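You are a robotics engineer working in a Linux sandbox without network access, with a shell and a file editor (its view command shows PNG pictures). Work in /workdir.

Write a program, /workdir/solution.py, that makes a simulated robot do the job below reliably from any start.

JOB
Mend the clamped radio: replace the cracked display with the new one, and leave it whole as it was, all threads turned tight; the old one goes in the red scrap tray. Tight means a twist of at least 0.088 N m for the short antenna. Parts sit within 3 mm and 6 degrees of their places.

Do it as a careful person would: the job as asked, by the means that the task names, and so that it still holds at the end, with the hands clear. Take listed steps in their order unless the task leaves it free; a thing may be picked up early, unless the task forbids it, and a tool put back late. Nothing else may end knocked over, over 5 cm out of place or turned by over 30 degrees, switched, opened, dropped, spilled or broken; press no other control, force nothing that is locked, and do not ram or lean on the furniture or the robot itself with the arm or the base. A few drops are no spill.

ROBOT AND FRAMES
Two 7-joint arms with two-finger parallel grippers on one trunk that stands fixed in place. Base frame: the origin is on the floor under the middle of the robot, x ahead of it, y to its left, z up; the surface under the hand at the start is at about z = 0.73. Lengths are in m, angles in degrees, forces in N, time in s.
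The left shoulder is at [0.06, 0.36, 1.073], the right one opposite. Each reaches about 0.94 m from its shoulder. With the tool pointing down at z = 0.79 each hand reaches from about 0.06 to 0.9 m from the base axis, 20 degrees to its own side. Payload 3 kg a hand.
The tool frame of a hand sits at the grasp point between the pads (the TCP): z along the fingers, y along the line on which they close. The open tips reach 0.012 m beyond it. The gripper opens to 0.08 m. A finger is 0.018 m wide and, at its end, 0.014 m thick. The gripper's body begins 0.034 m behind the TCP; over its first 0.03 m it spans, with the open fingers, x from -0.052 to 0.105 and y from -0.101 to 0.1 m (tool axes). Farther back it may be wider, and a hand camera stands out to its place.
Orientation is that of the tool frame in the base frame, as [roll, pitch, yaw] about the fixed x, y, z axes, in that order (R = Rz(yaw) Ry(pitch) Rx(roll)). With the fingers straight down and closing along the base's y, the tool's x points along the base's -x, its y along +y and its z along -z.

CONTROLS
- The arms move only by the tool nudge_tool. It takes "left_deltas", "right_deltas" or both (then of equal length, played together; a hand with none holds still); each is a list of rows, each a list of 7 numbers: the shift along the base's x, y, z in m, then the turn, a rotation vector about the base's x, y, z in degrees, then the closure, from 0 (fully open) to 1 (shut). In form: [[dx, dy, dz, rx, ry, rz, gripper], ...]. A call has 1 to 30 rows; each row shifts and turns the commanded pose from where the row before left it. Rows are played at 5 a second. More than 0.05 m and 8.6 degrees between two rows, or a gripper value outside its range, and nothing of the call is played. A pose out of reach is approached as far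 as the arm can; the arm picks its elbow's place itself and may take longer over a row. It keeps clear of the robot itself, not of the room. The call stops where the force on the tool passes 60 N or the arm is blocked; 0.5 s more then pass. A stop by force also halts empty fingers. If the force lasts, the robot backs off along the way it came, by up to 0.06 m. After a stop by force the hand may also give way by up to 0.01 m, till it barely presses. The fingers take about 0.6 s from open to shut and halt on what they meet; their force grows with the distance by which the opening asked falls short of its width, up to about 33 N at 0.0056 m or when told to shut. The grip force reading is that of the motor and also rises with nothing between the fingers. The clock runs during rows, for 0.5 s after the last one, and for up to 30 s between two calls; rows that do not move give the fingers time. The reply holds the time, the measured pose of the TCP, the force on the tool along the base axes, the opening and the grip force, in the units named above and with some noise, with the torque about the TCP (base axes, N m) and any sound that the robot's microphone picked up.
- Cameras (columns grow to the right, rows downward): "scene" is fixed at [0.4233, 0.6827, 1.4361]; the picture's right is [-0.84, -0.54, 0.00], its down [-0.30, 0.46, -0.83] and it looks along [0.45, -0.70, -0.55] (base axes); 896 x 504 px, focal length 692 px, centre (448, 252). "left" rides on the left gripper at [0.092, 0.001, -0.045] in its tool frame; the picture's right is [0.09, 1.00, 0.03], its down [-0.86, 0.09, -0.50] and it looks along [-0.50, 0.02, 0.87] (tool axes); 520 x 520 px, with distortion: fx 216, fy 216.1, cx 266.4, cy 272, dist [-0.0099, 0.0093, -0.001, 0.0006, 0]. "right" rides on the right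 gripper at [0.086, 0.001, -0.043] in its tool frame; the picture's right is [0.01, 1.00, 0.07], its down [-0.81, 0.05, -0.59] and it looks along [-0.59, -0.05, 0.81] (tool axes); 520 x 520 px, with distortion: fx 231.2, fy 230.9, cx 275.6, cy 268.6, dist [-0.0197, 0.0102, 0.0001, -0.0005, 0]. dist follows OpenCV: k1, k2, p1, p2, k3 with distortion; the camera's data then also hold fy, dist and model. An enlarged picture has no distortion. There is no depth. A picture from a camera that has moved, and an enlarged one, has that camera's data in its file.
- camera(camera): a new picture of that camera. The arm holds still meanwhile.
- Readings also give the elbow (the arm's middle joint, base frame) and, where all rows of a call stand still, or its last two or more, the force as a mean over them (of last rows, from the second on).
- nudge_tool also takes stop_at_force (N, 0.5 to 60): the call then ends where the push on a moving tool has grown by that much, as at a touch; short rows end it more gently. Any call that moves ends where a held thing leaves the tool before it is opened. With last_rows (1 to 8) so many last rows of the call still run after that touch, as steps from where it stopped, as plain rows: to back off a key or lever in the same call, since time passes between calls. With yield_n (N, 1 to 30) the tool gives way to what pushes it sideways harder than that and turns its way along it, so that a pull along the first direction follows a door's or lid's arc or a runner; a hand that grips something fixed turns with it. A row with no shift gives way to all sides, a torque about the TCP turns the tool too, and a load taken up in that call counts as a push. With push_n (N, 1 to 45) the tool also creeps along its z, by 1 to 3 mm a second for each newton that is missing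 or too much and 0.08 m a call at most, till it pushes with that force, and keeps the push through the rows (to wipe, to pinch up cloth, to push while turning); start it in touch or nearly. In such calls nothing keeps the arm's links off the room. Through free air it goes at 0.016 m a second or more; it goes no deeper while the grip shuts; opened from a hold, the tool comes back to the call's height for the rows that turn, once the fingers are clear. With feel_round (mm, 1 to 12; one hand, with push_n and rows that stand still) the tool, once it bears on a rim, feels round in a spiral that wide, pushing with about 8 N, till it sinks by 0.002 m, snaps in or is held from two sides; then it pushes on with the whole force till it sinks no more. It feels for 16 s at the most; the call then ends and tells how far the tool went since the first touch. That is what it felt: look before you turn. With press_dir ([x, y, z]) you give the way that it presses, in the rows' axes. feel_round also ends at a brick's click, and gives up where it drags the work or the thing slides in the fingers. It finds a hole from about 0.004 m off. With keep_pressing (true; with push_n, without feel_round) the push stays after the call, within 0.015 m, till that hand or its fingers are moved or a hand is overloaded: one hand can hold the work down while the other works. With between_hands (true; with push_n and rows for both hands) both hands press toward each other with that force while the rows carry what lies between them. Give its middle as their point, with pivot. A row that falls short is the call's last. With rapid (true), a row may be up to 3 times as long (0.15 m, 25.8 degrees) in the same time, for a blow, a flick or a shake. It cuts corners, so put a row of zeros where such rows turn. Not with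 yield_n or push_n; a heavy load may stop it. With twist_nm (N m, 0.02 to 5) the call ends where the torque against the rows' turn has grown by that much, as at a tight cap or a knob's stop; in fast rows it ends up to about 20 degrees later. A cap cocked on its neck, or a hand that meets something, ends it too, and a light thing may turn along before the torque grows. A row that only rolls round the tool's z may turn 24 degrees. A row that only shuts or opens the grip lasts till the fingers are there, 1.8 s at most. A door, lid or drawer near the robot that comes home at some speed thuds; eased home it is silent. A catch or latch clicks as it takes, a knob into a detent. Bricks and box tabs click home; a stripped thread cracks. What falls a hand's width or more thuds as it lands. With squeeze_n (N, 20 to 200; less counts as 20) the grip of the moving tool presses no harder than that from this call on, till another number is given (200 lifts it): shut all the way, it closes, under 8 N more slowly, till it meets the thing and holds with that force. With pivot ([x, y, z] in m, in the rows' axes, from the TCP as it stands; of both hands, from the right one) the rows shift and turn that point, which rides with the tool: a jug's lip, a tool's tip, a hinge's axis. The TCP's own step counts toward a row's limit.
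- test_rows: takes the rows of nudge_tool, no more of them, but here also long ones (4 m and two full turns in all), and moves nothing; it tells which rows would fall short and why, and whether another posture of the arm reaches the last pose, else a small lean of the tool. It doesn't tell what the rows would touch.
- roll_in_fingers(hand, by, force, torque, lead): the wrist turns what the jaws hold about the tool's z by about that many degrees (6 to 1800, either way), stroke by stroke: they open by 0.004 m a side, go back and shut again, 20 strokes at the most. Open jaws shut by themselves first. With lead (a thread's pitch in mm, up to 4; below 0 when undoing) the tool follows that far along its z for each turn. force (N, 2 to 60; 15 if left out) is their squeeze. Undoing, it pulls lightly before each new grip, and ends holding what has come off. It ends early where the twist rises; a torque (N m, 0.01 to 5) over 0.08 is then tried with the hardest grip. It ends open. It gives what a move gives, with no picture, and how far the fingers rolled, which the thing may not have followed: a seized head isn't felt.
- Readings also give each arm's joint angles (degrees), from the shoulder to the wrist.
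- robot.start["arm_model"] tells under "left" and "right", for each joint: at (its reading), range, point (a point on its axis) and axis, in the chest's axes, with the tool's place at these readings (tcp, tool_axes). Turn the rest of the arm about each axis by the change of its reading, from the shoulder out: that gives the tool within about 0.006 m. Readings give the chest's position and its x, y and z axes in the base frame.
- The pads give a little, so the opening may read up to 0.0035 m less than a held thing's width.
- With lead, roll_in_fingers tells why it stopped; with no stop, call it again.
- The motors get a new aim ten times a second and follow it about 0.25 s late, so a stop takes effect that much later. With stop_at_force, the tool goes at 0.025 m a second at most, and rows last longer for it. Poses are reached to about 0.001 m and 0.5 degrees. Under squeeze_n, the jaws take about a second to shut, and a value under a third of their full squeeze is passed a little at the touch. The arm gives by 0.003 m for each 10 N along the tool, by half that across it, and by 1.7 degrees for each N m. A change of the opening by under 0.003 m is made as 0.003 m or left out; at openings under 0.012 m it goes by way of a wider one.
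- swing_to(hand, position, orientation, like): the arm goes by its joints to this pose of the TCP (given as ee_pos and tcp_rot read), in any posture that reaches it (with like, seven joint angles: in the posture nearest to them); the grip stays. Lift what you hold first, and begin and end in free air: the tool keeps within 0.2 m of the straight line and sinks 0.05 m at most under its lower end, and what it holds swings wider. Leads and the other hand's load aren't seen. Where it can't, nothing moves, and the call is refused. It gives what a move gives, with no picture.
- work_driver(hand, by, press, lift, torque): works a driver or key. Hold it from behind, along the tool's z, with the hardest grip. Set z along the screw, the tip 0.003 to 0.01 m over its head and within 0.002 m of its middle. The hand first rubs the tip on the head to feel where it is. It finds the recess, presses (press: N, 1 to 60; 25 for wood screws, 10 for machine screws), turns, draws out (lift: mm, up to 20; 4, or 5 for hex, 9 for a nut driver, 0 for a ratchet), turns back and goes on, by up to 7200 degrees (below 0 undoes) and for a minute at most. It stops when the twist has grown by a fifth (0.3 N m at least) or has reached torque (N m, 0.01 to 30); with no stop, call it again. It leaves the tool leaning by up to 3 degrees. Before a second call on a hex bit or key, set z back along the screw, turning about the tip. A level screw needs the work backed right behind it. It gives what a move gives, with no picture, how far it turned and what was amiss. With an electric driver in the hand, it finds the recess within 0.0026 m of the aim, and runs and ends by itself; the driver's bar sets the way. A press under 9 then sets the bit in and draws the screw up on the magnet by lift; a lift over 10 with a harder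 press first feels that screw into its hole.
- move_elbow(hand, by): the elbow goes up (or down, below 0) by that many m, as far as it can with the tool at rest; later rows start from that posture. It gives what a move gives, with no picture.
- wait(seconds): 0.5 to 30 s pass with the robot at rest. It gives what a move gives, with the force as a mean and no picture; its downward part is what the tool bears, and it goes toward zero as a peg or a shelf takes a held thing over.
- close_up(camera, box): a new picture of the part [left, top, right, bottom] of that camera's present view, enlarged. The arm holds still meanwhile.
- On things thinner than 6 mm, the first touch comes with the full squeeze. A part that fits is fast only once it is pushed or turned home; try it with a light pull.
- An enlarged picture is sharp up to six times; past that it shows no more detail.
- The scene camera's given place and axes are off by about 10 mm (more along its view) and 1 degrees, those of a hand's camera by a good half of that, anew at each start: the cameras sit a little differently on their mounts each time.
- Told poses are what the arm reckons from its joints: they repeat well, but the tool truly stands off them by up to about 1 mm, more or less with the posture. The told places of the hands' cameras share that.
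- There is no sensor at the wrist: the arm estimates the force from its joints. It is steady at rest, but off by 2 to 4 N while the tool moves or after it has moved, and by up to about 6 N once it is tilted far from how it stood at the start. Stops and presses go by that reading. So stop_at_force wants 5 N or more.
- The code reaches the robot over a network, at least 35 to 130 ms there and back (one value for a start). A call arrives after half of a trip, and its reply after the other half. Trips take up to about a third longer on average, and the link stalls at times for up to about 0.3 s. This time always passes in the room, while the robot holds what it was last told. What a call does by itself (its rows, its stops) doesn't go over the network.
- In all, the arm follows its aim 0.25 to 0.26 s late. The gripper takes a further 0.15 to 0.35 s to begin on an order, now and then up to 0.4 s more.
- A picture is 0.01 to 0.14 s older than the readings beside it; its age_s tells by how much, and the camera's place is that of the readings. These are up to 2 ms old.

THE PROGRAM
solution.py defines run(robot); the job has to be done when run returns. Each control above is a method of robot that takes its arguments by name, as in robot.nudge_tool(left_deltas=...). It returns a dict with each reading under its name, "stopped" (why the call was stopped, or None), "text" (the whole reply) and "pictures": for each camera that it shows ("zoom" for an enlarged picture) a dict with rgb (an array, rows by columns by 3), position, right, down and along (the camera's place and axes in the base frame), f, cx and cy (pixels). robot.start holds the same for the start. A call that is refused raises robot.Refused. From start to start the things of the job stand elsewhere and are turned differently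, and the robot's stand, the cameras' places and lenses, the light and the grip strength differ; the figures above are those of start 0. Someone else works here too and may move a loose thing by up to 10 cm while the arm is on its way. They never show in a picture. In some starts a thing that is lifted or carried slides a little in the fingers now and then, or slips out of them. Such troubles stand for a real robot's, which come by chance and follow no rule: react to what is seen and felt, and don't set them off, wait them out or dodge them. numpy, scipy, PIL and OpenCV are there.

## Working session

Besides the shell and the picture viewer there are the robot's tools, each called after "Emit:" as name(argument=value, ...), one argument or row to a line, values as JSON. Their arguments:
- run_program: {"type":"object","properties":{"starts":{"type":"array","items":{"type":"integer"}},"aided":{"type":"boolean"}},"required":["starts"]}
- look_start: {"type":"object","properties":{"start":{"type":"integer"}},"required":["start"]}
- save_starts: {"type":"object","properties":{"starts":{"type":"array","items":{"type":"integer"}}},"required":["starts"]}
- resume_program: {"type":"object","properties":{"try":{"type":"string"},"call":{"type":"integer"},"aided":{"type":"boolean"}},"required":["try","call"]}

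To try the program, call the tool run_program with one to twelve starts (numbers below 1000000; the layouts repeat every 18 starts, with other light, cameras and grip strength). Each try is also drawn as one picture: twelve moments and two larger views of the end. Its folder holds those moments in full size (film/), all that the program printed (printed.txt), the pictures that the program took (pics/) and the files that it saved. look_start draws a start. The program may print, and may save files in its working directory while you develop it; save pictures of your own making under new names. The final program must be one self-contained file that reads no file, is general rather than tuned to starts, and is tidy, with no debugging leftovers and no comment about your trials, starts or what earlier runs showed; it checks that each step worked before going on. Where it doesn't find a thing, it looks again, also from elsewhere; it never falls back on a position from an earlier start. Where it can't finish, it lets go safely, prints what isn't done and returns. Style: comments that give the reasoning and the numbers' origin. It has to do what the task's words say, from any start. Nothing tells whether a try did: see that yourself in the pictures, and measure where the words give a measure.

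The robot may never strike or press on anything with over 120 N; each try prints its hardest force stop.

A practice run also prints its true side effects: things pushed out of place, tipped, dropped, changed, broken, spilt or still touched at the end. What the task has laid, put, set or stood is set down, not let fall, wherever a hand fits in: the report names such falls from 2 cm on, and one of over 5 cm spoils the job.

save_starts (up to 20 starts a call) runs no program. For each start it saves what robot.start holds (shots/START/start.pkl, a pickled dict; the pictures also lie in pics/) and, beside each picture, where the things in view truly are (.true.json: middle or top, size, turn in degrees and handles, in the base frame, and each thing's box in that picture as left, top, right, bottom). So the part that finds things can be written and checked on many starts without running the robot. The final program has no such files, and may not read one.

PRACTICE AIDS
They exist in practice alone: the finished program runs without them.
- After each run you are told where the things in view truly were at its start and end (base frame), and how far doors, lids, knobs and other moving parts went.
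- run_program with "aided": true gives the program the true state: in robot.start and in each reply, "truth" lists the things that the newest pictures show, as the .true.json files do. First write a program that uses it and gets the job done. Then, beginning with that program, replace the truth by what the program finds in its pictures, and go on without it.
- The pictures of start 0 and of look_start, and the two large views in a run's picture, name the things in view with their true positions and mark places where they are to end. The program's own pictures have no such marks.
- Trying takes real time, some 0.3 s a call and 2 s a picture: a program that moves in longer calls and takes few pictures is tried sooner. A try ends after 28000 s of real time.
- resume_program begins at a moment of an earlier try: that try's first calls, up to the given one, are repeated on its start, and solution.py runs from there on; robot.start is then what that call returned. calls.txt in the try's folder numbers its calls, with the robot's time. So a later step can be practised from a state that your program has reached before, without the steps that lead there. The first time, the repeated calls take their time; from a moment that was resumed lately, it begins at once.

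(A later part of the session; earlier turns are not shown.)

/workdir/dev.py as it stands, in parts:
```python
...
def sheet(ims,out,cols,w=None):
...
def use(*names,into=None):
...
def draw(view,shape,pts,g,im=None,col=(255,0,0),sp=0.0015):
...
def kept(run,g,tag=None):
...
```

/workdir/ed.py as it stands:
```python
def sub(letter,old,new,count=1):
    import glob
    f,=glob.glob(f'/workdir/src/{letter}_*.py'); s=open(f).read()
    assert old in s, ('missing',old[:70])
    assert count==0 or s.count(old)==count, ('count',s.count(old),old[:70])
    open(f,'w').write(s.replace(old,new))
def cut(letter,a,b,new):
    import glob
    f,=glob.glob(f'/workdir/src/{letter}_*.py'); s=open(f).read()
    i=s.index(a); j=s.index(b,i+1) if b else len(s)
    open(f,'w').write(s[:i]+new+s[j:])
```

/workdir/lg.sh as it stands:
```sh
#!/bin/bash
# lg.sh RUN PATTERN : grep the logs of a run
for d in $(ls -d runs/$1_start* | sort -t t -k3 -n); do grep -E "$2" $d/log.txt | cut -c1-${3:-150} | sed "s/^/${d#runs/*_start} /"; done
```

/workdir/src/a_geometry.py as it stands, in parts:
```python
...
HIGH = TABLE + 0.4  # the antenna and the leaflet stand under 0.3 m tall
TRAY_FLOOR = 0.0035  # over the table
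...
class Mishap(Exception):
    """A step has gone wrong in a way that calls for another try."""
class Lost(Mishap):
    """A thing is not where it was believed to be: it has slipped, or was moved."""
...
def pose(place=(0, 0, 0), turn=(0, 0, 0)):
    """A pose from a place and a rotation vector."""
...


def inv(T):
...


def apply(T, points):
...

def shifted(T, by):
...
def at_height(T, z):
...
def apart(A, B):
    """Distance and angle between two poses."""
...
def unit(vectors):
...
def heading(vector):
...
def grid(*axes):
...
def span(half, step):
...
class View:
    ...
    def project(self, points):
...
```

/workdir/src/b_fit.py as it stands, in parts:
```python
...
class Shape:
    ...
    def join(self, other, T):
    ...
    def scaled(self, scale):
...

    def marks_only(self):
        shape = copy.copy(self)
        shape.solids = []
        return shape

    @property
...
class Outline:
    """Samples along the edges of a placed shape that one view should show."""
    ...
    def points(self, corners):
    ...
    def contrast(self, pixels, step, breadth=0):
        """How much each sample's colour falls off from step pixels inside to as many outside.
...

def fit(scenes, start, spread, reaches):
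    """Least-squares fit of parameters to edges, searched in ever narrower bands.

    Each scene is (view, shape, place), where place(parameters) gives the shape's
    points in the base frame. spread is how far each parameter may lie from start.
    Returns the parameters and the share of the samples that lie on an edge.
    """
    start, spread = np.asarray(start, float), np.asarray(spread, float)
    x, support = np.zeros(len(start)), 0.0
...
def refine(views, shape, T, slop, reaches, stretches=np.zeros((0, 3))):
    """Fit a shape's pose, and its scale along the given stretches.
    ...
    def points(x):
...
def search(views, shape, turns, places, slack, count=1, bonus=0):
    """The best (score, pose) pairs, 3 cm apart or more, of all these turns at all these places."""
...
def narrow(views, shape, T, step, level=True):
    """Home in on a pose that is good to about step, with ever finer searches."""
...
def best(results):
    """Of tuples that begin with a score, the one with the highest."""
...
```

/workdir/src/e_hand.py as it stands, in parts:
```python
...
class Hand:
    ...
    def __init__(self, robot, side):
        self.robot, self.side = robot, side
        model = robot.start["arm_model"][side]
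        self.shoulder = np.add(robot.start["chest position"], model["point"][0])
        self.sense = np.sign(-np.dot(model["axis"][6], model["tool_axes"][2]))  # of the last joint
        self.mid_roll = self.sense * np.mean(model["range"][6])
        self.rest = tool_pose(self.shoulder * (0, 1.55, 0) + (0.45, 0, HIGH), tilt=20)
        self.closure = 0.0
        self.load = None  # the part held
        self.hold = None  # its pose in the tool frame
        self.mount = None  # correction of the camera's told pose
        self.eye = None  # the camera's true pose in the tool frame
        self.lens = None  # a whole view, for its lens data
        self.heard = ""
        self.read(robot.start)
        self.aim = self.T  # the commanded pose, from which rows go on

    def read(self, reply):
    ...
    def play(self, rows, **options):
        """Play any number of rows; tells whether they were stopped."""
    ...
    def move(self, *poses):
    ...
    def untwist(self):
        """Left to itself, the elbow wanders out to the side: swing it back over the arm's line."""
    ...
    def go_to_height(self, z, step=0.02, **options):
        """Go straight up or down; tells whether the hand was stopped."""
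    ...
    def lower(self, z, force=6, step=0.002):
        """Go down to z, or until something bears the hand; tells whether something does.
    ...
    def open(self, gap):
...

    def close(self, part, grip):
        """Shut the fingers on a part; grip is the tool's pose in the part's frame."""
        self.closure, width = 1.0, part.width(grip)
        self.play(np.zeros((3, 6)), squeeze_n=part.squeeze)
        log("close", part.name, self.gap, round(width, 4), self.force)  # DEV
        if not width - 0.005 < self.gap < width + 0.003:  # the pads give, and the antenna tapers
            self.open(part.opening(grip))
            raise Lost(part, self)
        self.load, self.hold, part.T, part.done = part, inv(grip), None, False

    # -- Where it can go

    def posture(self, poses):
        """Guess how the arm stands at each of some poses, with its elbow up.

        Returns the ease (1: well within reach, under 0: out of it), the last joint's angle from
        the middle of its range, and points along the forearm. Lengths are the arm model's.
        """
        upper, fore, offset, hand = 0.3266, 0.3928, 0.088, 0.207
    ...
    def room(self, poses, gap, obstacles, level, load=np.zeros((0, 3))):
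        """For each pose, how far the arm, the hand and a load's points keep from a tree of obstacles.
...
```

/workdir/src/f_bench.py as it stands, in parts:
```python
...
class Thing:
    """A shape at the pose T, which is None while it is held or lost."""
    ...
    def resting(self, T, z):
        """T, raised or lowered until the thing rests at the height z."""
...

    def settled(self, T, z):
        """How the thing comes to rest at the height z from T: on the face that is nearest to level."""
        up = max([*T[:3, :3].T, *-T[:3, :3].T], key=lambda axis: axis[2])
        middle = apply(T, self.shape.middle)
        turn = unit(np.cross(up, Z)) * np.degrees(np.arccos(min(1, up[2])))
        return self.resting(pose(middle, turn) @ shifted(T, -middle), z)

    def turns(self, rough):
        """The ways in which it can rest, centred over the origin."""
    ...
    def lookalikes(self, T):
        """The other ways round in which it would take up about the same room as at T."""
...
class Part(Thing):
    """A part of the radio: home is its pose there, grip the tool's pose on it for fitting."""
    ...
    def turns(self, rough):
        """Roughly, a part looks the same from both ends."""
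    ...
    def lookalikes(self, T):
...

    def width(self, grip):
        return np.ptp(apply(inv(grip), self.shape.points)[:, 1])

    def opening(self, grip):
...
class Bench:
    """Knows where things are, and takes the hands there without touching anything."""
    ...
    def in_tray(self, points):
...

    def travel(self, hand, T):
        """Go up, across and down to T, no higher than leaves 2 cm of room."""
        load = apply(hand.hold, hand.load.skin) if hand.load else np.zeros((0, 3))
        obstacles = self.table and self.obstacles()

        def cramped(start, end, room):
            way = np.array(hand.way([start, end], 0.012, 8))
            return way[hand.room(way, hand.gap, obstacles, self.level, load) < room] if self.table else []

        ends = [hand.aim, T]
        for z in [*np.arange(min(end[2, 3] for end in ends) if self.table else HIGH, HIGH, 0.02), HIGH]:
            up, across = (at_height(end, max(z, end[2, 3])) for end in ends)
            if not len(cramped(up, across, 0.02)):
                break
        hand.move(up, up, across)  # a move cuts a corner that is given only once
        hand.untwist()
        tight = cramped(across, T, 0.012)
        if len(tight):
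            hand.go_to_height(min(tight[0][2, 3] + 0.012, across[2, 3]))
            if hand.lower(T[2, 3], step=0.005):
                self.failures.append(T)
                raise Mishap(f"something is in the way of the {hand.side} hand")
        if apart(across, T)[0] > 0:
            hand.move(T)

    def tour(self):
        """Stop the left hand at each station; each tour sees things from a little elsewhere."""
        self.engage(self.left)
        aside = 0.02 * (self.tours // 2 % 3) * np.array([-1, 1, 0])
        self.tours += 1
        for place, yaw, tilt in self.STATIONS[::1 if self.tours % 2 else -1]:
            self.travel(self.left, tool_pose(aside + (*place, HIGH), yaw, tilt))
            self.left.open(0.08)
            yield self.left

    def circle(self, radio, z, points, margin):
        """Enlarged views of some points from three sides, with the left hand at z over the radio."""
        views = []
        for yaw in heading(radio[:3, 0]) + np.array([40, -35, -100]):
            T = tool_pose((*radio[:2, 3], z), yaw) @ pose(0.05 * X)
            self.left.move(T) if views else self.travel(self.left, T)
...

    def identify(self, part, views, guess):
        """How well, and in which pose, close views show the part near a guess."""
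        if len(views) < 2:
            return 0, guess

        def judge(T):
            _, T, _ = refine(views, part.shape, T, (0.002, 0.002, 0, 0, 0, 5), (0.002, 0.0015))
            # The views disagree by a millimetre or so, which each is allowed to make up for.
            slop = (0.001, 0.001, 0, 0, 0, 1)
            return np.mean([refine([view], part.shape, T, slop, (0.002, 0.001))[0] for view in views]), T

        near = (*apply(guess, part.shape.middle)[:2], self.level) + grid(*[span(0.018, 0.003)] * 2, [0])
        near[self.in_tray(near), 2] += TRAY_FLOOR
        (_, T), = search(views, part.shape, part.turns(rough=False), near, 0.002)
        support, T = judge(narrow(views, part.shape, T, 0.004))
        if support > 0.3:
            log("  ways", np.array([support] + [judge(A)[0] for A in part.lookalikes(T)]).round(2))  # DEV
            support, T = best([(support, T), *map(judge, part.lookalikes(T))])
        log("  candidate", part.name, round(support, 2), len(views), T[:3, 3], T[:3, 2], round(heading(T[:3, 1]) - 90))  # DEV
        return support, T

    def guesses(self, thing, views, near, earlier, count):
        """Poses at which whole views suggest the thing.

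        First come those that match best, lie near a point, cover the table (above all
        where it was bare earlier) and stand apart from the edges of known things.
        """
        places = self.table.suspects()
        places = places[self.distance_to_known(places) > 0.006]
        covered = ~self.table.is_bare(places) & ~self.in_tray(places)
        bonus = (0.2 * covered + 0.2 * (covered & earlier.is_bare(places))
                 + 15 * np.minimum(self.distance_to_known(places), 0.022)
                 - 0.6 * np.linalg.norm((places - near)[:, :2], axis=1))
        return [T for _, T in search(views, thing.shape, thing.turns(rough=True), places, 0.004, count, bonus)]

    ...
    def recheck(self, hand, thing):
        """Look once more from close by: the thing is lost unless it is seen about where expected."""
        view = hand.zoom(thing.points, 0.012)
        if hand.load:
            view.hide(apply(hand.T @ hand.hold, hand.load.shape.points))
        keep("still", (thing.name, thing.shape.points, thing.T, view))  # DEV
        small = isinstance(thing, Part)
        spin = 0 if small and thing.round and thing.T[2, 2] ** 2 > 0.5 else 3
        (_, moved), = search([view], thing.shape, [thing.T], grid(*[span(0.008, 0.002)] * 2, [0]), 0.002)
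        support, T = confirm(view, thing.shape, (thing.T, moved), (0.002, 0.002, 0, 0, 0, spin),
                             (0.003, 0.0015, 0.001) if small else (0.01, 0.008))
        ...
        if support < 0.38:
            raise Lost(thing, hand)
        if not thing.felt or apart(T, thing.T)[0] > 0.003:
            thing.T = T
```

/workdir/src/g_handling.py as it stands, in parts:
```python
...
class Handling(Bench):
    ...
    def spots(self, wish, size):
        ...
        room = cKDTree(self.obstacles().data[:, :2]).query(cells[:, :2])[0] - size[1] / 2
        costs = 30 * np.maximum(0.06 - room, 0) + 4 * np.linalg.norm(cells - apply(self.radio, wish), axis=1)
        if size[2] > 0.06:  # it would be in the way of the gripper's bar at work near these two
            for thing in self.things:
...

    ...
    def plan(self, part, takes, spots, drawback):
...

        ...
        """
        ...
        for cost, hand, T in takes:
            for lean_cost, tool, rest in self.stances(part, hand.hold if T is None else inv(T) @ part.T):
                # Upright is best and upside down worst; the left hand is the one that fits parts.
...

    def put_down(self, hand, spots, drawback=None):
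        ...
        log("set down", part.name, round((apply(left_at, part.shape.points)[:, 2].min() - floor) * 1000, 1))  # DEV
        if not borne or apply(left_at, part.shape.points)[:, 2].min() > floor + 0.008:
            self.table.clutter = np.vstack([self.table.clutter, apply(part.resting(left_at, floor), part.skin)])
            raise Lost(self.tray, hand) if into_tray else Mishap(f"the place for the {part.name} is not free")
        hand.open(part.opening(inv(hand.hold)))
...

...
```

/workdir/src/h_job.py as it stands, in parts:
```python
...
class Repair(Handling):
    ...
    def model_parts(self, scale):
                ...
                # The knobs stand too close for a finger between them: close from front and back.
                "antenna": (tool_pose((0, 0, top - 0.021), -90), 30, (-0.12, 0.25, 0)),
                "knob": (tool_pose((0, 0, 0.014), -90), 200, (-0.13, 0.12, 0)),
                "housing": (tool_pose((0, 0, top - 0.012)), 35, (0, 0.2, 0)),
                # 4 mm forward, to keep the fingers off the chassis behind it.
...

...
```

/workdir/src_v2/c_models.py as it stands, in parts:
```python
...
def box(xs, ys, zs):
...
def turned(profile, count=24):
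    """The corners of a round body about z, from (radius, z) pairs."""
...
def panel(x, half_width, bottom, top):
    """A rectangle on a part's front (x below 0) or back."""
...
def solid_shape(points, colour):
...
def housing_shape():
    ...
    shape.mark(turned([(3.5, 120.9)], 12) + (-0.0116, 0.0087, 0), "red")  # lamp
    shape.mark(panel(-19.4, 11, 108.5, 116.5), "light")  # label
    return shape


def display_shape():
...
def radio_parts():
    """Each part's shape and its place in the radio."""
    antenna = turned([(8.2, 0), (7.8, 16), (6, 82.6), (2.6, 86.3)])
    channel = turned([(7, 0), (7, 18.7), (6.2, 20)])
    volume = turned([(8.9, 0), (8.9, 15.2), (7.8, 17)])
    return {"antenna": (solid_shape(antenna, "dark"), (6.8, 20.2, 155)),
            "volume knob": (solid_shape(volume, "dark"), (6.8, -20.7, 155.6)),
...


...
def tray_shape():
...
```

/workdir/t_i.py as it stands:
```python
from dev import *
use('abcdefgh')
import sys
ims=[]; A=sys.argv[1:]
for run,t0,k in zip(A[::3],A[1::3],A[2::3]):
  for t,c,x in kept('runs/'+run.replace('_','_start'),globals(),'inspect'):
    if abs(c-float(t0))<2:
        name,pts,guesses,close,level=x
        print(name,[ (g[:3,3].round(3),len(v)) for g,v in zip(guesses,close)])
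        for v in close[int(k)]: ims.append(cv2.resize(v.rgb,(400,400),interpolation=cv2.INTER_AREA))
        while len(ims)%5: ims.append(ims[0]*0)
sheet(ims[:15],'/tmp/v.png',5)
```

View /tmp/v.png

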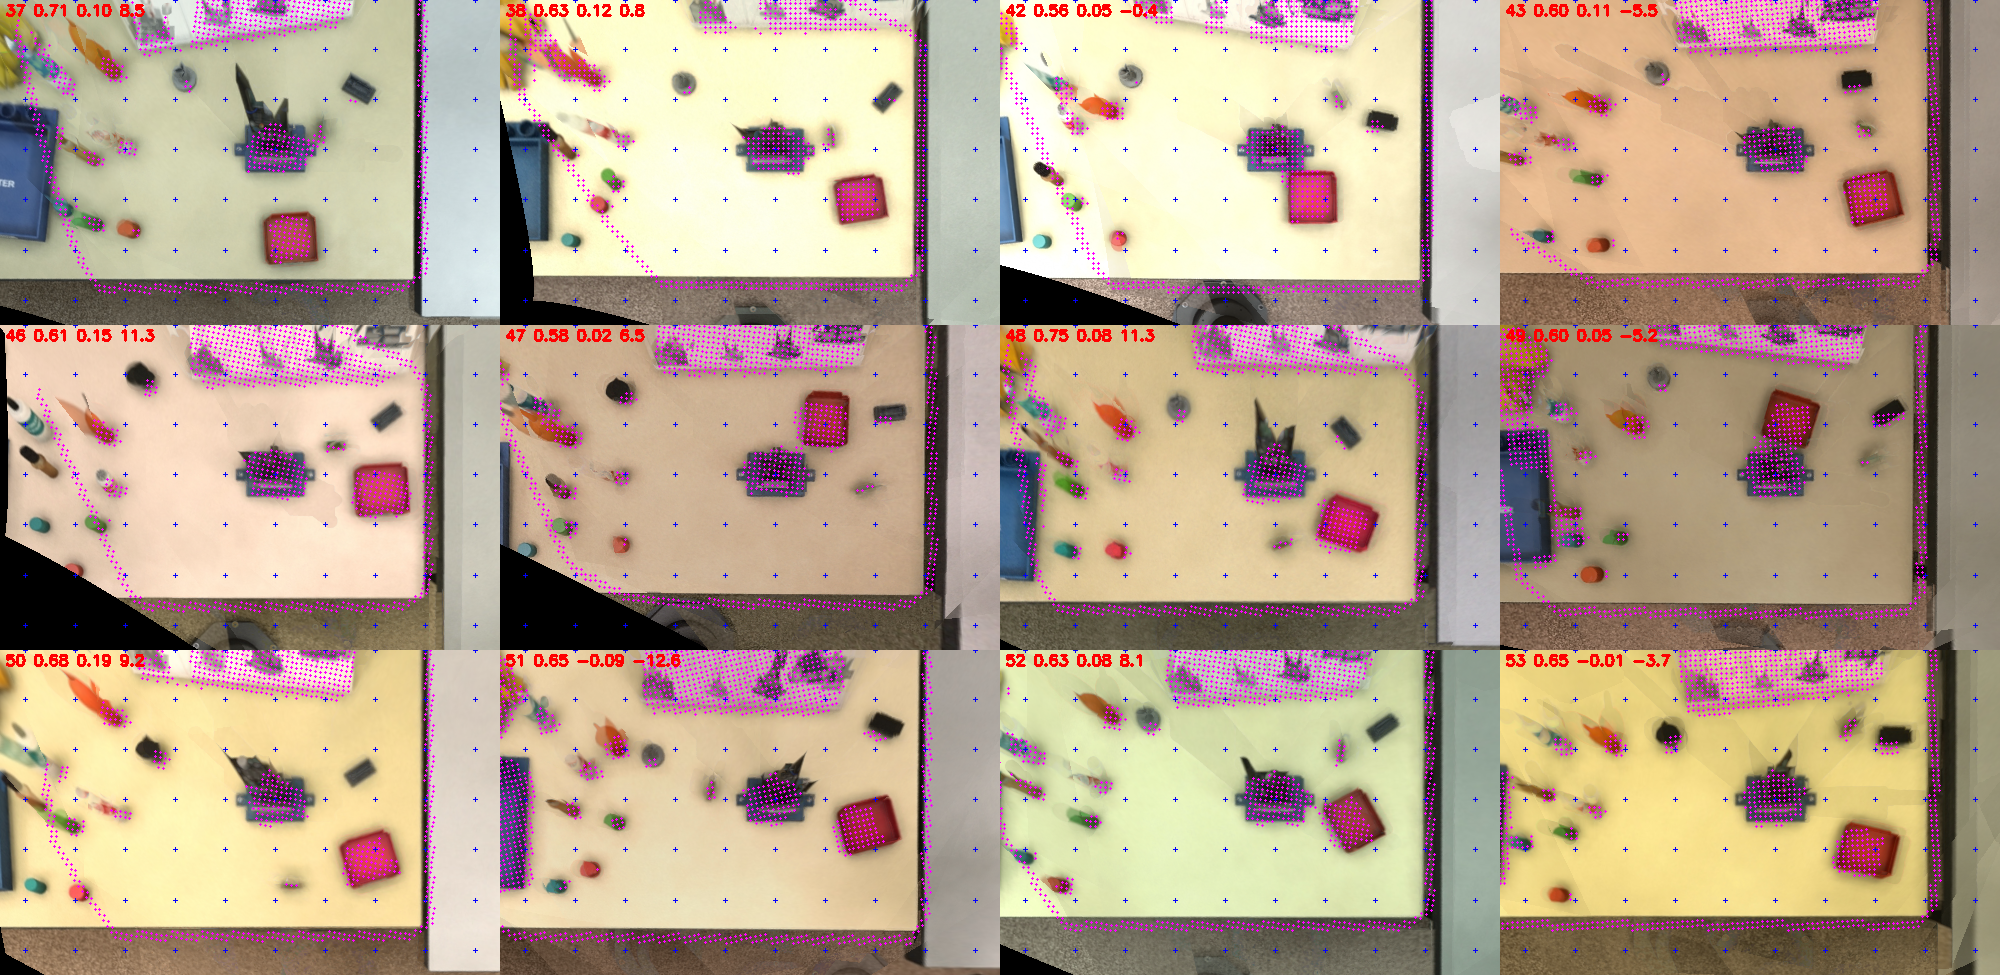

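```bash
cd /workdir && cp -r src src_v3 && ./lg.sh 027 untwist 110 | awk '{print $1}' | uniq -c | tr '\n' ' '; echo; ./lg.sh 027 untwist 110 | grep -E "^(37|51) " | head -20
python - <<'E'
from ed import *
sub('c','''    shape.mark(panel(-19.4, 11, 108.5, 116.5), "light")  # label
''','''    shape.mark(panel(-19.4, 11, 108.5, 116.5), "light")  # label
    shape.mark(box((-17.5, 17.5), (-27.3, 27.3), [0])[[0, 1, 3, 2]], "dark")  # mouth
''')
E
cat > t_w.py <<'E'
from dev import *
use('abcdefgh')
import sys,re,time
log=lambda *a:None
def mkpart(name,pts):
    sh={**{k:s for k,(s,_) in radio_parts().items()},'new display':display_shape()}[name]
    n=len(pts); sh=sh.scaled(np.ptp(pts,axis=0)/sh.size)
    return Part(name,sh,np.eye(4),np.eye(4),0,0)
def evidence(views,shape,T,detail=False):
    out=[]
    for view in views:
        _,A,_=refine([view],shape,T,(0.001,0.001,0,0,0,1),(0.002,0.001))
        pts=apply(A,shape.points); row=[]
        for mark in shape.marks:
            one=shape.marks_only(); one.marks=[mark]
            o=Outline(view,one,pts,0.001)
            if len(o):
                c=np.tanh(o.contrast(view.project(o.points(pts)),0.0015*o.scale)/0.12)
                row.append((c-0.3).sum()/(len(o)+o.unseen))
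            else: row.append(0)
        out.append(row)
    return np.array(out)
if __name__=='__main__':
  for run in sorted(glob.glob('runs/02[67]_*')):
    L=open(run+'/log.txt').read()
    for t,c,(name,pts,guesses,close,level) in kept(run,globals(),'inspect'):
        part=mkpart(name,pts)
        if part.round: continue
        m=re.findall(rf' *{c:.1f}   candidate {name} ([\d.]+) \d \[([^\]]*)\] \[([^\]]*)\] (-?\d+)',L)
        idx=[i for i,v in enumerate(close) if len(v)>1]
        k=int(np.argmax([float(x[0]) for x in m])); views=close[idx[k]]
        B=Bench.__new__(Bench); B.level=level; B.tray=Thing('t',tray_shape())
        s,T=B.identify(part,views,guesses[idx[k]])
        E=[evidence(views,part.shape,A) for A in [T,*part.lookalikes(T)]]
        print(run[-2:],c,name,round(s,2),T[2,:3].round(1),np.array([e.sum() for e in E]).round(1),E[0].sum(0).round(1))
E
time python t_w.py
```

```text
      3 37       2 38       1 42       3 43       5 46       5 47       3 48       1 49       3 50       1 51       2 52       4 53 
37  319.6 untwist [6.9, -37.1, -33.9] [-16.2, -31.4, -12.5] 0.0003
37  358.8 untwist [12.8, -39.2, -39.1] [-14.3, -31.4, -14.4] 0.0007
37  391.5 untwist [-21.4, 32.3, 31.2] [-3.4, 28.6, 10.7] 0.0005
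51  494.9 untwist [20.0, 46.3, 25.7] [31.5, 43.8, 8.4] 0.0003
t3 77.5 new display 0.72 [0. 0. 1.] [ 1.  -0.6 -0.3 -0.1 -1.2 -2.  -0.7 -0.9] [0.1 0.2 0.6]
t3 410.0 housing 0.56 [-0.  1. -0.] [-1.7  2.2  1.7 -1.4] [-1.3 -0.4  0. ]
t5 81.5 new display 0.67 [0. 0. 1.] [ 0.8 -0.7 -1.  -0.5 -1.4 -2.1 -1.9 -1.5] [0.1 0.2 0.5]
37 82.2 new display 0.71 [0. 0. 1.] [ 1.1 -0.3 -0.6 -0.3 -0.8 -0.9 -1.  -0.9] [0.1 0.3 0.7]
38 75.4 new display 0.69 [0. 0. 1.] [ 1.  -0.6 -0.9 -0.4 -1.5 -1.8 -1.5 -1.3] [0.1 0.3 0.6]
42 77.4 new display 0.72 [0. 0. 1.] [ 0.2 -0.8 -1.4 -0.9 -0.6 -0.7 -1.8 -1.7] [0.2 0.  0. ]
43 81.5 new display 0.73 [0. 0. 1.] [ 4.2 -0.   0.5  0.5 -2.7 -2.9 -0.8 -0.6] [0.  1.7 2.5]
43 412.2 housing 0.61 [ 1.  0. -0.] [-1.4  2.1  0.6 -2.9] [-1.4  0.   0. ]
46 73.7 new display 0.6 [0. 0. 1.] [ 2.5 -0.5 -0.7 -0.6 -3.  -2.9 -1.4 -1.3] [-0.2  1.   1.7]
46 418.2 housing 0.81 [ 1.  0. -0.] [-1.1  1.8  3.6 -2.8] [-1.1  0.   0. ]
47 81.5 new display 0.61 [ 0.  0. -1.] [-0.6  0.1 -0.9 -0.9 -0.8 -1.1 -1.3 -1.2] [-0.1  0.1 -0.5]
48 79.0 new display 0.59 [0. 0. 1.] [ 2.4 -0.7 -0.4  0.1 -3.3 -3.6 -1.5 -1.4] [0.1 0.9 1.4]
49 81.2 new display 0.7 [0. 0. 1.] [ 0.9 -0.6 -1.1 -0.7 -1.4 -1.  -1.8 -1.8] [0.2 0.2 0.5]
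50 79.9 new display 0.66 [0. 0. 1.] [ 2.2 -1.2 -0.3 -0.2 -2.8 -2.4 -1.5 -1.3] [0.1 0.5 1.7]
50 115.4 new display 0.63 [0. 0. 1.] [ 2.5 -0.9 -0.3 -0.1 -3.5 -3.4 -1.8 -1.7] [0.  0.7 1.7]
51 80.0 new display 0.69 [0. 0. 1.] [ 2.1 -0.3 -0.5  0.  -1.2 -1.6 -1.1 -0.9] [0.2 0.8 1.2]
51 353.6 new display 0.66 [ 0. -0.  1.] [ 0.5 -0.8 -1.  -0.6 -0.8 -1.4 -1.4 -1.2] [0.1 0.1 0.3]
51 410.8 new display 0.62 [0. 0. 1.] [ 1.2 -1.  -1.2 -0.5 -1.4 -2.2 -1.7 -1.4] [0.1 0.5 0.7]
52 84.2 new display 0.57 [0. 0. 1.] [ 0.6 -0.6 -0.7 -0.6 -0.9 -1.1 -1.2 -1.2] [0.  0.2 0.5]
53 84.3 new display 0.48 [0. 0. 1.] [ 1.7 -0.4 -0.7 -0.1 -1.2 -1.8 -1.4 -1.1] [-0.2  0.8  1.2]
53 459.0 housing 0.75 [ 0. -1.  0.] [ 2.8 -1.6 -0.3 -0.2] [0.7 1.6 0.5]
real	0m32.765s
user	0m32.803s
sys	0m0.111s
```

```bash
cd /workdir && cat > t_w2.py <<'E'
from t_w import *
import t_w,os
G=vars(t_w)
cases=[]
for run in sorted(glob.glob('runs/02[67]_*')):
    L=open(run+'/log.txt').read()
    for t,c,(name,pts,guesses,close,level) in kept(run,G,'inspect'):
        part=mkpart(name,pts)
        if part.round: continue
        m=re.findall(rf' *{c:.1f}   candidate {name} ([\d.]+) \d \[([^\]]*)\] \[([^\]]*)\] (-?\d+)',L)
        idx=[i for i,v in enumerate(close) if len(v)>1]
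        k=int(np.argmax([float(x[0]) for x in m])); views=close[idx[k]]
        B=Bench.__new__(Bench); B.level=level; B.tray=Thing('t',tray_shape())
        s,T=B.identify(part,views,guesses[idx[k]])
        cases.append((run[-2:],c,part,views,[T,*part.lookalikes(T)]))
def ev(views,shape,T,sc,th,step):
    tot=np.zeros(len(shape.marks))
    for view in views:
        pts=apply(T,shape.points); sh=grid(*[span(0.002,0.001)]*2,[0])@view.T[:3,:3].T
        rows=np.zeros((len(sh),len(shape.marks)))
        for n,mark in enumerate(shape.marks):
            one=shape.marks_only(); one.marks=[mark]
            o=Outline(view,one,pts,0.001)
            if len(o):
                c=np.tanh(o.contrast(view.project(o.points(pts)+sh[:,None]),step*o.scale)/sc)
                rows[:,n]=(c-th).sum(1)/(len(o)+o.unseen)
        tot+=rows[rows.sum(1).argmax()]
    return tot
for r,c,part,views,Ts in cases:
    s=f'{r} {c} {part.name[:5]} '
    for sc,th,step in ((0.12,0.3,0.001),(0.06,0.4,0.001),(0.04,0.5,0.001),(0.04,0.5,0.0007)):
        E=np.array([ev(views,part.shape,T,sc,th,step) for T in Ts]); e=E.sum(1); o=np.argsort(-e)
        s+=f'| {o[0]} {e[o[0]]:4.1f} {e[o[0]]-e[o[1]]:3.1f} '
    print(s,E[o[0]].round(1),Ts[o[0]][2,2].round())
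E
time python t_w2.py
```

```text
t3 77.5 new d | 0  0.9 0.8 | 0  1.3 0.9 | 0  1.3 0.9 | 0  1.1 0.8  [0.4 0.3 0.4] 1.0
t3 410.0 housi | 1  2.8 0.8 | 1  2.6 0.6 | 1  2.2 0.5 | 1  2.2 0.7  [0.  0.4 1.8] -0.0
t5 81.5 new d | 0  0.8 1.1 | 0  1.1 1.3 | 0  1.0 1.3 | 0  0.9 1.4  [0.3 0.2 0.5] 1.0
37 82.2 new d | 0  1.1 1.0 | 0  1.2 1.1 | 0  1.1 1.1 | 0  1.0 1.2  [0.3 0.2 0.5] 1.0
38 75.4 new d | 0  1.1 1.2 | 0  1.5 1.4 | 0  1.4 1.4 | 0  1.3 1.6  [0.5 0.3 0.5] 1.0
42 77.4 new d | 0  0.3 0.4 | 0  0.8 0.6 | 0  1.0 0.7 | 0  0.8 0.7  [0.8 0.  0. ] 1.0
43 81.5 new d | 0  4.2 3.3 | 0  4.0 3.1 | 0  3.3 2.6 | 0  3.3 2.7  [0.  1.4 1.9] 1.0
43 412.2 housi | 1  2.2 1.5 | 1  2.2 1.9 | 1  1.8 2.4 | 1  1.6 2.5  [0.  0.  1.6] 0.0
46 73.7 new d | 0  2.4 2.1 | 0  2.5 2.1 | 0  2.1 1.9 | 0  2.0 1.9  [-0.2  0.8  1.5] 1.0
46 418.2 housi | 2  3.6 1.7 | 2  3.1 1.4 | 2  2.5 1.1 | 2  2.3 1.0  [0.  1.  1.3] 0.0
47 81.5 new d | 1  0.3 0.7 | 1  0.7 0.8 | 1  0.7 0.8 | 1  0.6 1.0  [0.1 0.1 0.4] 1.0
48 79.0 new d | 0  2.4 2.0 | 0  2.4 1.9 | 0  2.0 1.7 | 0  1.9 1.9  [0.3 0.6 1. ] 1.0
49 81.2 new d | 0  0.9 0.9 | 0  1.4 1.0 | 0  1.4 1.0 | 0  1.3 1.0  [0.6 0.2 0.5] 1.0
50 79.9 new d | 0  2.3 2.4 | 0  2.6 2.3 | 0  2.4 2.2 | 0  2.2 2.3  [0.3 0.6 1.4] 1.0
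50 115.4 new d | 0  2.6 2.5 | 0  2.8 2.4 | 0  2.4 2.3 | 0  2.3 2.3  [0.2 0.7 1.4] 1.0
51 80.0 new d | 0  2.2 2.0 | 0  2.2 2.0 | 0  1.9 1.8 | 0  1.9 2.0  [0.3 0.6 1. ] 1.0
51 353.6 new d | 0  0.5 0.9 | 0  0.9 1.2 | 0  0.9 1.2 | 0  0.7 1.4  [0.3 0.1 0.3] 1.0
51 410.8 new d | 0  1.2 1.3 | 0  1.4 1.6 | 0  1.3 1.7 | 0  1.2 1.6  [0.3 0.4 0.5] 1.0
52 84.2 new d | 0  0.6 0.8 | 0  0.9 0.9 | 0  0.9 1.0 | 0  0.7 0.9  [0.1 0.2 0.4] 1.0
53 84.3 new d | 0  1.8 1.8 | 0  1.7 1.8 | 0  1.4 1.6 | 0  1.3 1.7  [-0.1  0.5  0.9] 1.0
53 459.0 housi | 0  2.9 2.8 | 0  2.6 2.7 | 0  2.2 2.5 | 0  2.1 2.5  [0.4 1.3 0.4] 0.0
real	0m32.580s
user	0m32.362s
sys	0m0.388s
```

```bash
cd /workdir && cat > t_kfit.py <<'E'
from dev import *
use('abcdefgh')
ims=[]
for name,p0 in (('volume knob',[8.9,8.9,15.2,7.8,17]),('channel knob',[7,7,18.7,6.2,20])):
    sh0=radio_parts()[name][0]; scenes=[]
    prof=lambda x: turned([(x[0],0),(x[1],x[2]),(x[3],x[4])])
    for run in sorted(glob.glob('runs/027_*')):
        K=[(t,c,x) for t,c,x in kept(run,globals()) if t in('hold','still') and x[0]==name][:3]
        (_,_,(_,pts,T0,v0)),(_,_,(_,_,T1,v1)),(_,_,(_,_,T2,v2))=K
        sc=np.ptp(pts,axis=0)/sh0.size
        scenes.append((v0,sh0,lambda x,T=T0,sc=sc: apply(T,prof(x)*sc)+[x[5]/1000,0,0]))
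        # table pose without the in-hand correction
        _,T1b,_=refine([v1],sh0.scaled(sc),T1,(0.002,0.0002,0.002,0.1,0.2,0),(0.002,0.001,0.0005))
        tool=T2@inv(T1b); T=at_height(tool@T0,T2[2,3])
        scenes.append((v2,sh0,lambda x,T=T,sc=sc,tool=tool: apply(T,prof(x)*sc)+x[5]/1000*tool[:3,0]))
    x,s=fit(scenes,p0+[0],[1]*6,(0.002,0.0015,0.001,0.001,0.0007))
    print(name,x.round(2),s)
    for v,sh,pl in scenes[:4]+scenes[8:10]: ims.append(cv2.resize(draw(v,sh,pl(x),globals(),sp=0.0007),(330,330),interpolation=cv2.INTER_AREA))
sheet(ims,'/tmp/v.png',6)
E
python t_kfit.py
```

```text
volume knob [ 8.68  9.01 14.74  8.12 16.23  0.95] 0.5885810243492863
channel knob [ 6.93  7.02 17.74  6.63 19.23  0.67] 0.66796875
```

View /tmp/v.png

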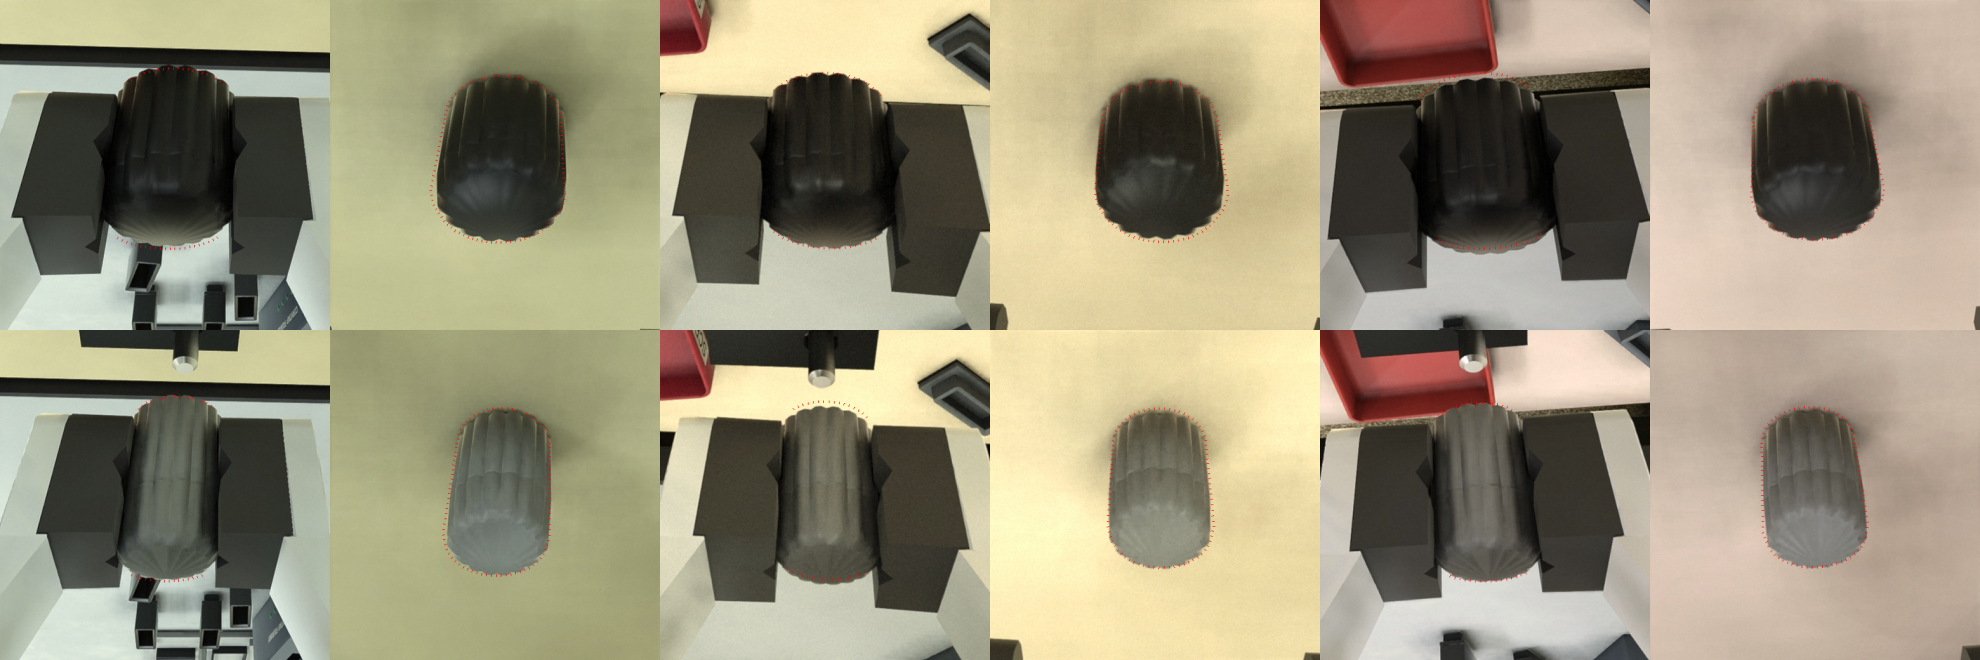

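```bash
cd /workdir && cat > t_kfit2.py <<'E'
from dev import *
use('abcdefgh')
for name,ps in (('volume knob',[[8.9,8.9,15.2,7.8,17],[8.68,9.01,14.74,8.12,16.23],[8.8,8.9,14.7,8.0,16.2],[8.8,8.8,14.7,7.8,16.3]]),('channel knob',[[7,7,18.7,6.2,20],[6.93,7.02,17.74,6.63,19.23],[6.95,6.95,17.7,6.2,19.3]])):
    sh0=radio_parts()[name][0]; D=[]
    for run in sorted(glob.glob('runs/027_*')):
        D.append([x for t,c,x in kept(run,globals()) if t in('hold','still') and x[0]==name][:3])
    for x in ps:
        R=[]
        for (_,pts,T0,v0),(_,_,T1,v1),(_,_,T2,v2) in D:
            sc=np.ptp(pts,axis=0)/sh0.size; sh=solid_shape(turned([(x[0],0),(x[1],x[2]),(x[3],x[4])]),sh0.solids[0][1]).scaled(sc)
            sl,re=(0.002,0.0002,0.002,0.1,0.2,0),(0.002,0.001,0.0005)
            tool=T2@inv(refine([v1],sh0.scaled(sc),T1,sl,re)[1])
            s0,A,_=refine([v0],sh,T0,sl,re); s1,B,_=refine([v1],sh,A,sl,re)
            T=at_height(tool@B,T2[2,3]); s2,C,_=refine([v2],sh,T,(0.002,0.002,0,0,0,0),(0.003,0.0015,0.001))
            R.append([s0,s1,s2,*(A-T0)[[0,2],3]*1000,*(B-A)[[0,2],3]*1000,(C-T)[:3,3]@tool[:3,0]*1000])
        print(name,x,np.mean(R,0).round(2),np.std(R,0).round(2)[3:])
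E
python t_kfit2.py
```

```text
volume knob [8.9, 8.9, 15.2, 7.8, 17] [ 0.83  0.87  0.86 -1.35  1.86 -0.1   0.08  2.4 ] [0.49 0.69 0.18 0.12 0.47]
volume knob [8.68, 9.01, 14.74, 8.12, 16.23] [ 0.87  0.86  0.92  0.7   0.42 -0.08  0.05  0.18] [0.44 0.59 0.18 0.12 0.47]
volume knob [8.8, 8.9, 14.7, 8.0, 16.2] [ 0.87  0.9   0.89  0.6   0.38 -0.04  0.03  0.09] [0.49 0.62 0.14 0.09 0.49]
volume knob [8.8, 8.8, 14.7, 7.8, 16.3] [ 0.85  0.87  0.9   0.66  0.33  0.05 -0.01 -0.09] [0.51 0.58 0.1  0.06 0.47]
channel knob [7, 7, 18.7, 6.2, 20] [ 0.91  0.94  0.92 -1.21  1.57 -0.12  0.11  2.07] [0.33 0.59 0.16 0.2  0.53]
channel knob [6.93, 7.02, 17.74, 6.63, 19.23] [ 0.92  0.91  0.95  0.57  0.3  -0.07  0.07  0.05] [0.45 0.58 0.21 0.2  0.29]
channel knob [6.95, 6.95, 17.7, 6.2, 19.3] [ 0.92  0.92  0.94  0.91  0.01  0.01  0.04 -0.58] [0.37 0.49 0.14 0.23 0.38]
```

```bash
cd /workdir && python - <<'E'
from ed import *
sub('c','''    channel = turned([(7, 0), (7, 18.7), (6.2, 20)])
    volume = turned([(8.9, 0), (8.9, 15.2), (7.8, 17)])
''','''    channel = turned([(7, 0), (7, 17.8), (6.6, 19.3)])
    volume = turned([(8.8, 0), (8.9, 14.7), (8, 16.3)])
''')
sub('b','''    def marks_only(self):
        shape = copy.copy(self)
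        shape.solids = []
        return shape
''','''    def only(self, marks):
        shape = copy.copy(self)
        shape.solids, shape.marks = [], marks
        return shape
''')
sub('b','''def fit(scenes, start, spread, reaches):''','''def evidence(views, shape, T):
    """A vote on which way round a shape lies: a mark counts for T where it shows, against it where not."""
    total, points = 0, apply(T, shape.points)
    for view in views:
        shifts = grid(span(0.002, 0.001), span(0.002, 0.001), [0]) @ view.T[:3, :3].T
        votes = np.zeros(len(shifts))
        for mark in shape.marks:
            outline = Outline(view, shape.only([mark]), points, 0.001)
            if len(outline):
                drop = outline.contrast(view.project(outline.points(points) + shifts[:, None]), 0.001 * outline.scale)
                votes += (np.tanh(drop / 0.06) - 0.4).sum(1) / (len(outline) + outline.unseen)
        total += votes.max()
    return total


def fit(scenes, start, spread, reaches):''')
sub('e','shape.marks_only()','shape.only(shape.marks)')
E
cat > t_e.py <<'E'
from dev import *
use('abcdefgh')
def mkpart(name,pts):
    sh={**{k:s for k,(s,_) in radio_parts().items()},'new display':display_shape()}[name]
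    sc=np.ptp(pts,axis=0)/sh.size
    if 'knob' in name: sc[2]=sc[0]
    return Part(name,sh.scaled(sc),np.eye(4),np.eye(4),0,0)
if __name__=='__main__':
  for run in sorted(glob.glob('runs/02[67]_*')):
    out=[]
    for t,c,(name,pts,T,v) in kept(run,globals(),'still'):
        if 'tray' in name or c>900: continue
        part=mkpart(name,pts)
        if part.round: continue
        s,T,_=refine([v],part.shape,T,(0.002,0.002,0,0,0,3),(0.003,0.0015,0.001))
        e=[evidence([v],part.shape,A) for A in [T,*part.lookalikes(T)]]
        out.append(f'{name[0]}{c:.0f}:{e[0]-max(e[1:]):.1f}')
    print(run[-2:],*out[:16])
E
python t_e.py; grep "hold " runs/027_start46/log.txt | sed -n 13,24p | cut -c1-100
```

```text
t3 h295:1.1 c325:0.3 n333:0.5 n358:0.3 h362:1.1 h424:-0.1 h448:0.5 h457:1.1 h488:0.8
t5 h294:1.1 c322:0.5 n343:0.8 n364:0.8 n375:0.6 n399:0.3 h403:1.1 h433:0.7
37 h284:1.1 c314:0.3 n332:0.5 n353:0.5 n364:0.6 n387:0.3 h393:1.1 h424:1.0
38 h275:1.1 c305:0.0 n321:0.8 n340:0.8 n350:0.4 n379:0.3 h383:1.1 h411:0.9
42 h303:1.1 c333:0.2 n339:0.5 n363:0.3 h367:1.1 h397:0.7
43 h298:1.0 c330:0.4 n333:0.4 n361:0.3 h364:1.0 h426:-0.8 h446:-0.5 h450:-1.4 h752:-1.7 h753:-1.7
46 h284:1.1 c336:0.2 n346:0.5 n371:0.3 h374:1.1 h433:-0.6 h451:-0.6 h461:-1.4
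47 h284:1.1 c320:0.1 n337:0.0
48 h278:1.1 c307:0.2 n319:0.8 n340:0.8 n346:0.4 n368:0.3 h372:1.1 h402:1.0
49 h280:1.1 c311:0.2 n318:0.4 n340:0.3 h344:1.1 h373:0.7
50 h351:1.1 c385:0.1 n387:0.4 n413:0.3 h417:1.1 h447:0.9
51 h274:1.1 c301:0.2 n308:0.5 n364:0.5 n421:0.5 n446:0.3 h450:1.1 h479:0.7
52 h302:1.1 c366:0.4 n386:0.0 n408:0.0 n417:0.1 n440:0.3 h445:1.1 h476:0.6
53 h308:1.1 c336:0.3 n355:0.8 n375:0.8 n384:0.5 n408:0.4 h411:1.1 h472:0.6 h493:-0.2 h500:0.4 h529:0.9
 480.2 hold housing 0.48 [-6.   0.   5.9] [ 0.1 15.3 -0.1]
 483.3 hold housing 0.47 [ 0.1177  0.0011 -0.0801] [ 0.   0.  -0.1]
 491.2 hold housing 0.47 [ 0.9492 -0.0121 -0.6227] [-0.1  0.   0.1]
 499.7 hold housing 0.45 [ 0.0725  0.0002 -0.106 ] [-0. -0.  0.]
 508.8 hold housing 0.46 [-0.0355  0.0025  0.1007] [-0.   0.   0.1]
```

```bash
cd /workdir && grep -c "def evidence" src/b_fit.py && python - <<'E'
from ed import *
# squared poses
sub('f','''    def settled(self, T, z):
        """How the thing comes to rest at the height z from T: on the face that is nearest to level."""
        up = max([*T[:3, :3].T, *-T[:3, :3].T], key=lambda axis: axis[2])
        middle = apply(T, self.shape.middle)
        turn = unit(np.cross(up, Z)) * np.degrees(np.arccos(min(1, up[2])))
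        return self.resting(pose(middle, turn) @ shifted(T, -middle), z)
''','''    def squared(self, T, normal):
        """T, turned about the thing's middle until its nearest face lies flat on a plane."""
        axis = max([*T[:3, :3].T, *-T[:3, :3].T], key=lambda axis: axis @ normal)
        middle = apply(T, self.shape.middle)
        turn = unit(np.cross(axis, normal)) * np.degrees(np.arccos(min(1, axis @ normal)))
        return pose(middle, turn) @ shifted(T, -middle)

    def settled(self, T, z):
        return self.resting(self.squared(T, Z), z)
''')
sub('f','''    def width(self, grip):
''','''    def held(self, grip):
        """Its pose in the tool frame, once the pads have squared and centred it."""
        hold = self.squared(inv(grip), Y)
        return shifted(hold, -apply(hold, self.shape.middle) * Y)

    def width(self, grip):
''')
sub('g','hand.hold if T is None else inv(T) @ part.T','hand.hold if T is None else part.held(inv(part.T) @ T)')
cut('e','    def close(self, part, grip):','    # -- Where it can go','''    def close(self, part, grip):
        """Shut the fingers on a part; grip is the tool's pose in the part's frame."""
        self.closure, hold = 1.0, part.held(grip)
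        width = part.width(inv(hold))
        for _ in range(5):
            before = self.gap
            self.play(np.zeros((2, 6)), squeeze_n=part.squeeze)
            if before - self.gap < 0.0005:
                break
        log("close", part.name, self.gap, round(width, 4), _)  # DEV
        if not width - 0.005 < self.gap < width + 0.003:  # the pads give, and the antenna tapers
            self.open(part.opening(grip))
            raise Lost(part, self)
        self.load, self.hold, self.balked, part.T, part.done = part, hold, False, None, False

''')
sub('e','''        self.mount = None  # correction''','''        self.balked = False  # whether a try to set it down has failed
        self.mount = None  # correction''')
sub('g','''        if not borne or apply(left_at, part.shape.points)[:, 2].min() > floor + 0.008:
            self.table.clutter = np.vstack([self.table.clutter, apply(part.resting(left_at, floor), part.skin)])
''','''        # If it touches early in two places, it is not the places that are wrong but its pose in the fingers.
        if not hand.balked and (not borne or apply(left_at, part.shape.points)[:, 2].min() > floor + 0.008):
            hand.balked = True
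            self.table.clutter = np.vstack([self.table.clutter, apply(part.resting(left_at, floor), part.skin)])
''')
cut('f','    def travel(self, hand, T):','    def tour(self):','''    def travel(self, hand, T):
        """Go up, across and down to T, no higher than leaves 2 cm of room.

        A load goes slowly and comes down as soon as it can: should it slip, it has not far to fall.
        """
        load = apply(hand.hold, hand.load.skin) if hand.load else np.zeros((0, 3))
        obstacles = self.table and self.obstacles()

        def cramped(poses, room):
            return hand.room(poses, hand.gap, obstacles, self.level, load) < room if self.table else False

        ends = np.array([hand.aim, T])
        way = np.array(hand.way([at_height(end, 0) for end in ends], 0.012, 7))
        heights = way[:, 2, 3]
        hanging = (way[:, 2, :3] @ load.T).min(1, initial=0)
        heights[:] = np.maximum(ends[:, 2, 3].min(), self.level + 0.015 - hanging) if self.table else HIGH
        low = heights < HIGH
        while low.any():
            low[low] = cramped(way[low], 0.02)
            heights[low] += 0.01
            low &= heights < HIGH
        if hand.load:
            heights[:] = ndimage.maximum_filter1d(heights, 3)
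            heights[:] = np.minimum(np.maximum.accumulate(heights), np.maximum.accumulate(heights[::-1])[::-1])
        else:
            way = np.array([at_height(end, heights.max()) for end in ends])
        way[[0, -1], 2, 3] = np.maximum(way[[0, -1], 2, 3], ends[:, 2, 3])
        if hand.load: log("route", " ".join(f"{h * 100:.0f}" for h in heights - self.level))  # DEV
        hand.move(way[0], *way)  # a move cuts a corner that is given only once
        hand.untwist()
        down = np.array(hand.way([way[-1], T], 0.012, 8))
        tight = down[cramped(down, 0.012)]
        if len(tight):
            hand.go_to_height(min(tight[0][2, 3] + 0.012, way[-1][2, 3]))
            if hand.lower(T[2, 3], step=0.005):
                self.failures.append(T)
                raise Mishap(f"something is in the way of the {hand.side} hand")
        if way[-1][2, 3] > T[2, 3]:
            hand.move(T)

''')
sub('h','30, (-0.12, 0.25, 0))','30, (-0.14, 0.22, 0))')
sub('h','200, (-0.13, 0.12, 0))','200, (-0.14, 0.08, 0))')
sub('h','35, (0, 0.2, 0))','35, (-0.02, 0.14, 0))')
sub('g','np.maximum(0.06 - room, 0)','np.maximum(0.05 - room, 0)')
cut('f','    def identify(self, part, views, guess):','    def guesses(self','''    def identify(self, part, views, guess):
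        """How well, and in which pose, close views show the part near a guess."""
        if len(views) < 2:
            return 0, guess

        def judge(T, slop=(0.002, 0.002, 0, 0, 0, 5), reaches=(0.002, 0.0015)):
            _, T, _ = refine(views, part.shape, T, slop, reaches)
            # The views disagree by a millimetre or so, which each is allowed to make up for.
            slop = (0.001, 0.001, 0, 0, 0, 1)
            return np.mean([refine([view], part.shape, T, slop, (0.002, 0.001))[0] for view in views]), T

        near = (*apply(guess, part.shape.middle)[:2], self.level) + grid(*[span(0.018, 0.003)] * 2, [0])
        near[self.in_tray(near), 2] += TRAY_FLOOR
        (_, T), = search(views, part.shape, part.turns(rough=False), near, 0.002)
        support, T = judge(narrow(views, part.shape, T, 0.004))
        if support > 0.3:
            ways = [(support, T), *map(judge, part.lookalikes(T))]
            log("  ways", np.array([s for s, _ in ways]).round(2), np.array([evidence(views, part.shape, A) for _, A in ways]).round(1))  # DEV
            _, support, T = best((3 * s + evidence(views, part.shape, A), s, A) for s, A in ways)
        log("  candidate", part.name, round(support, 2), len(views), T[:3, 3], T[:3, 2], round(heading(T[:3, 1]) - 90))  # DEV
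        return support, T

''')
sub('f','''        if not thing.felt or apart(T, thing.T)[0] > 0.003:
            thing.T = T
''','''        vote, other = best((evidence([view], thing.shape, A), A) for A in (T, *thing.lookalikes(T)))
        if vote > evidence([view], thing.shape, T) + 0.4:  # about what one plain mark gives
            thing.T = other
            raise Mishap(f"the {thing.name} lies another way round")
        if not thing.felt or apart(T, thing.T)[0] > 0.003:
            thing.T = T
''')
E
python t_v.py 027_46 470 510 027_47 335 365
```

```text
1
```

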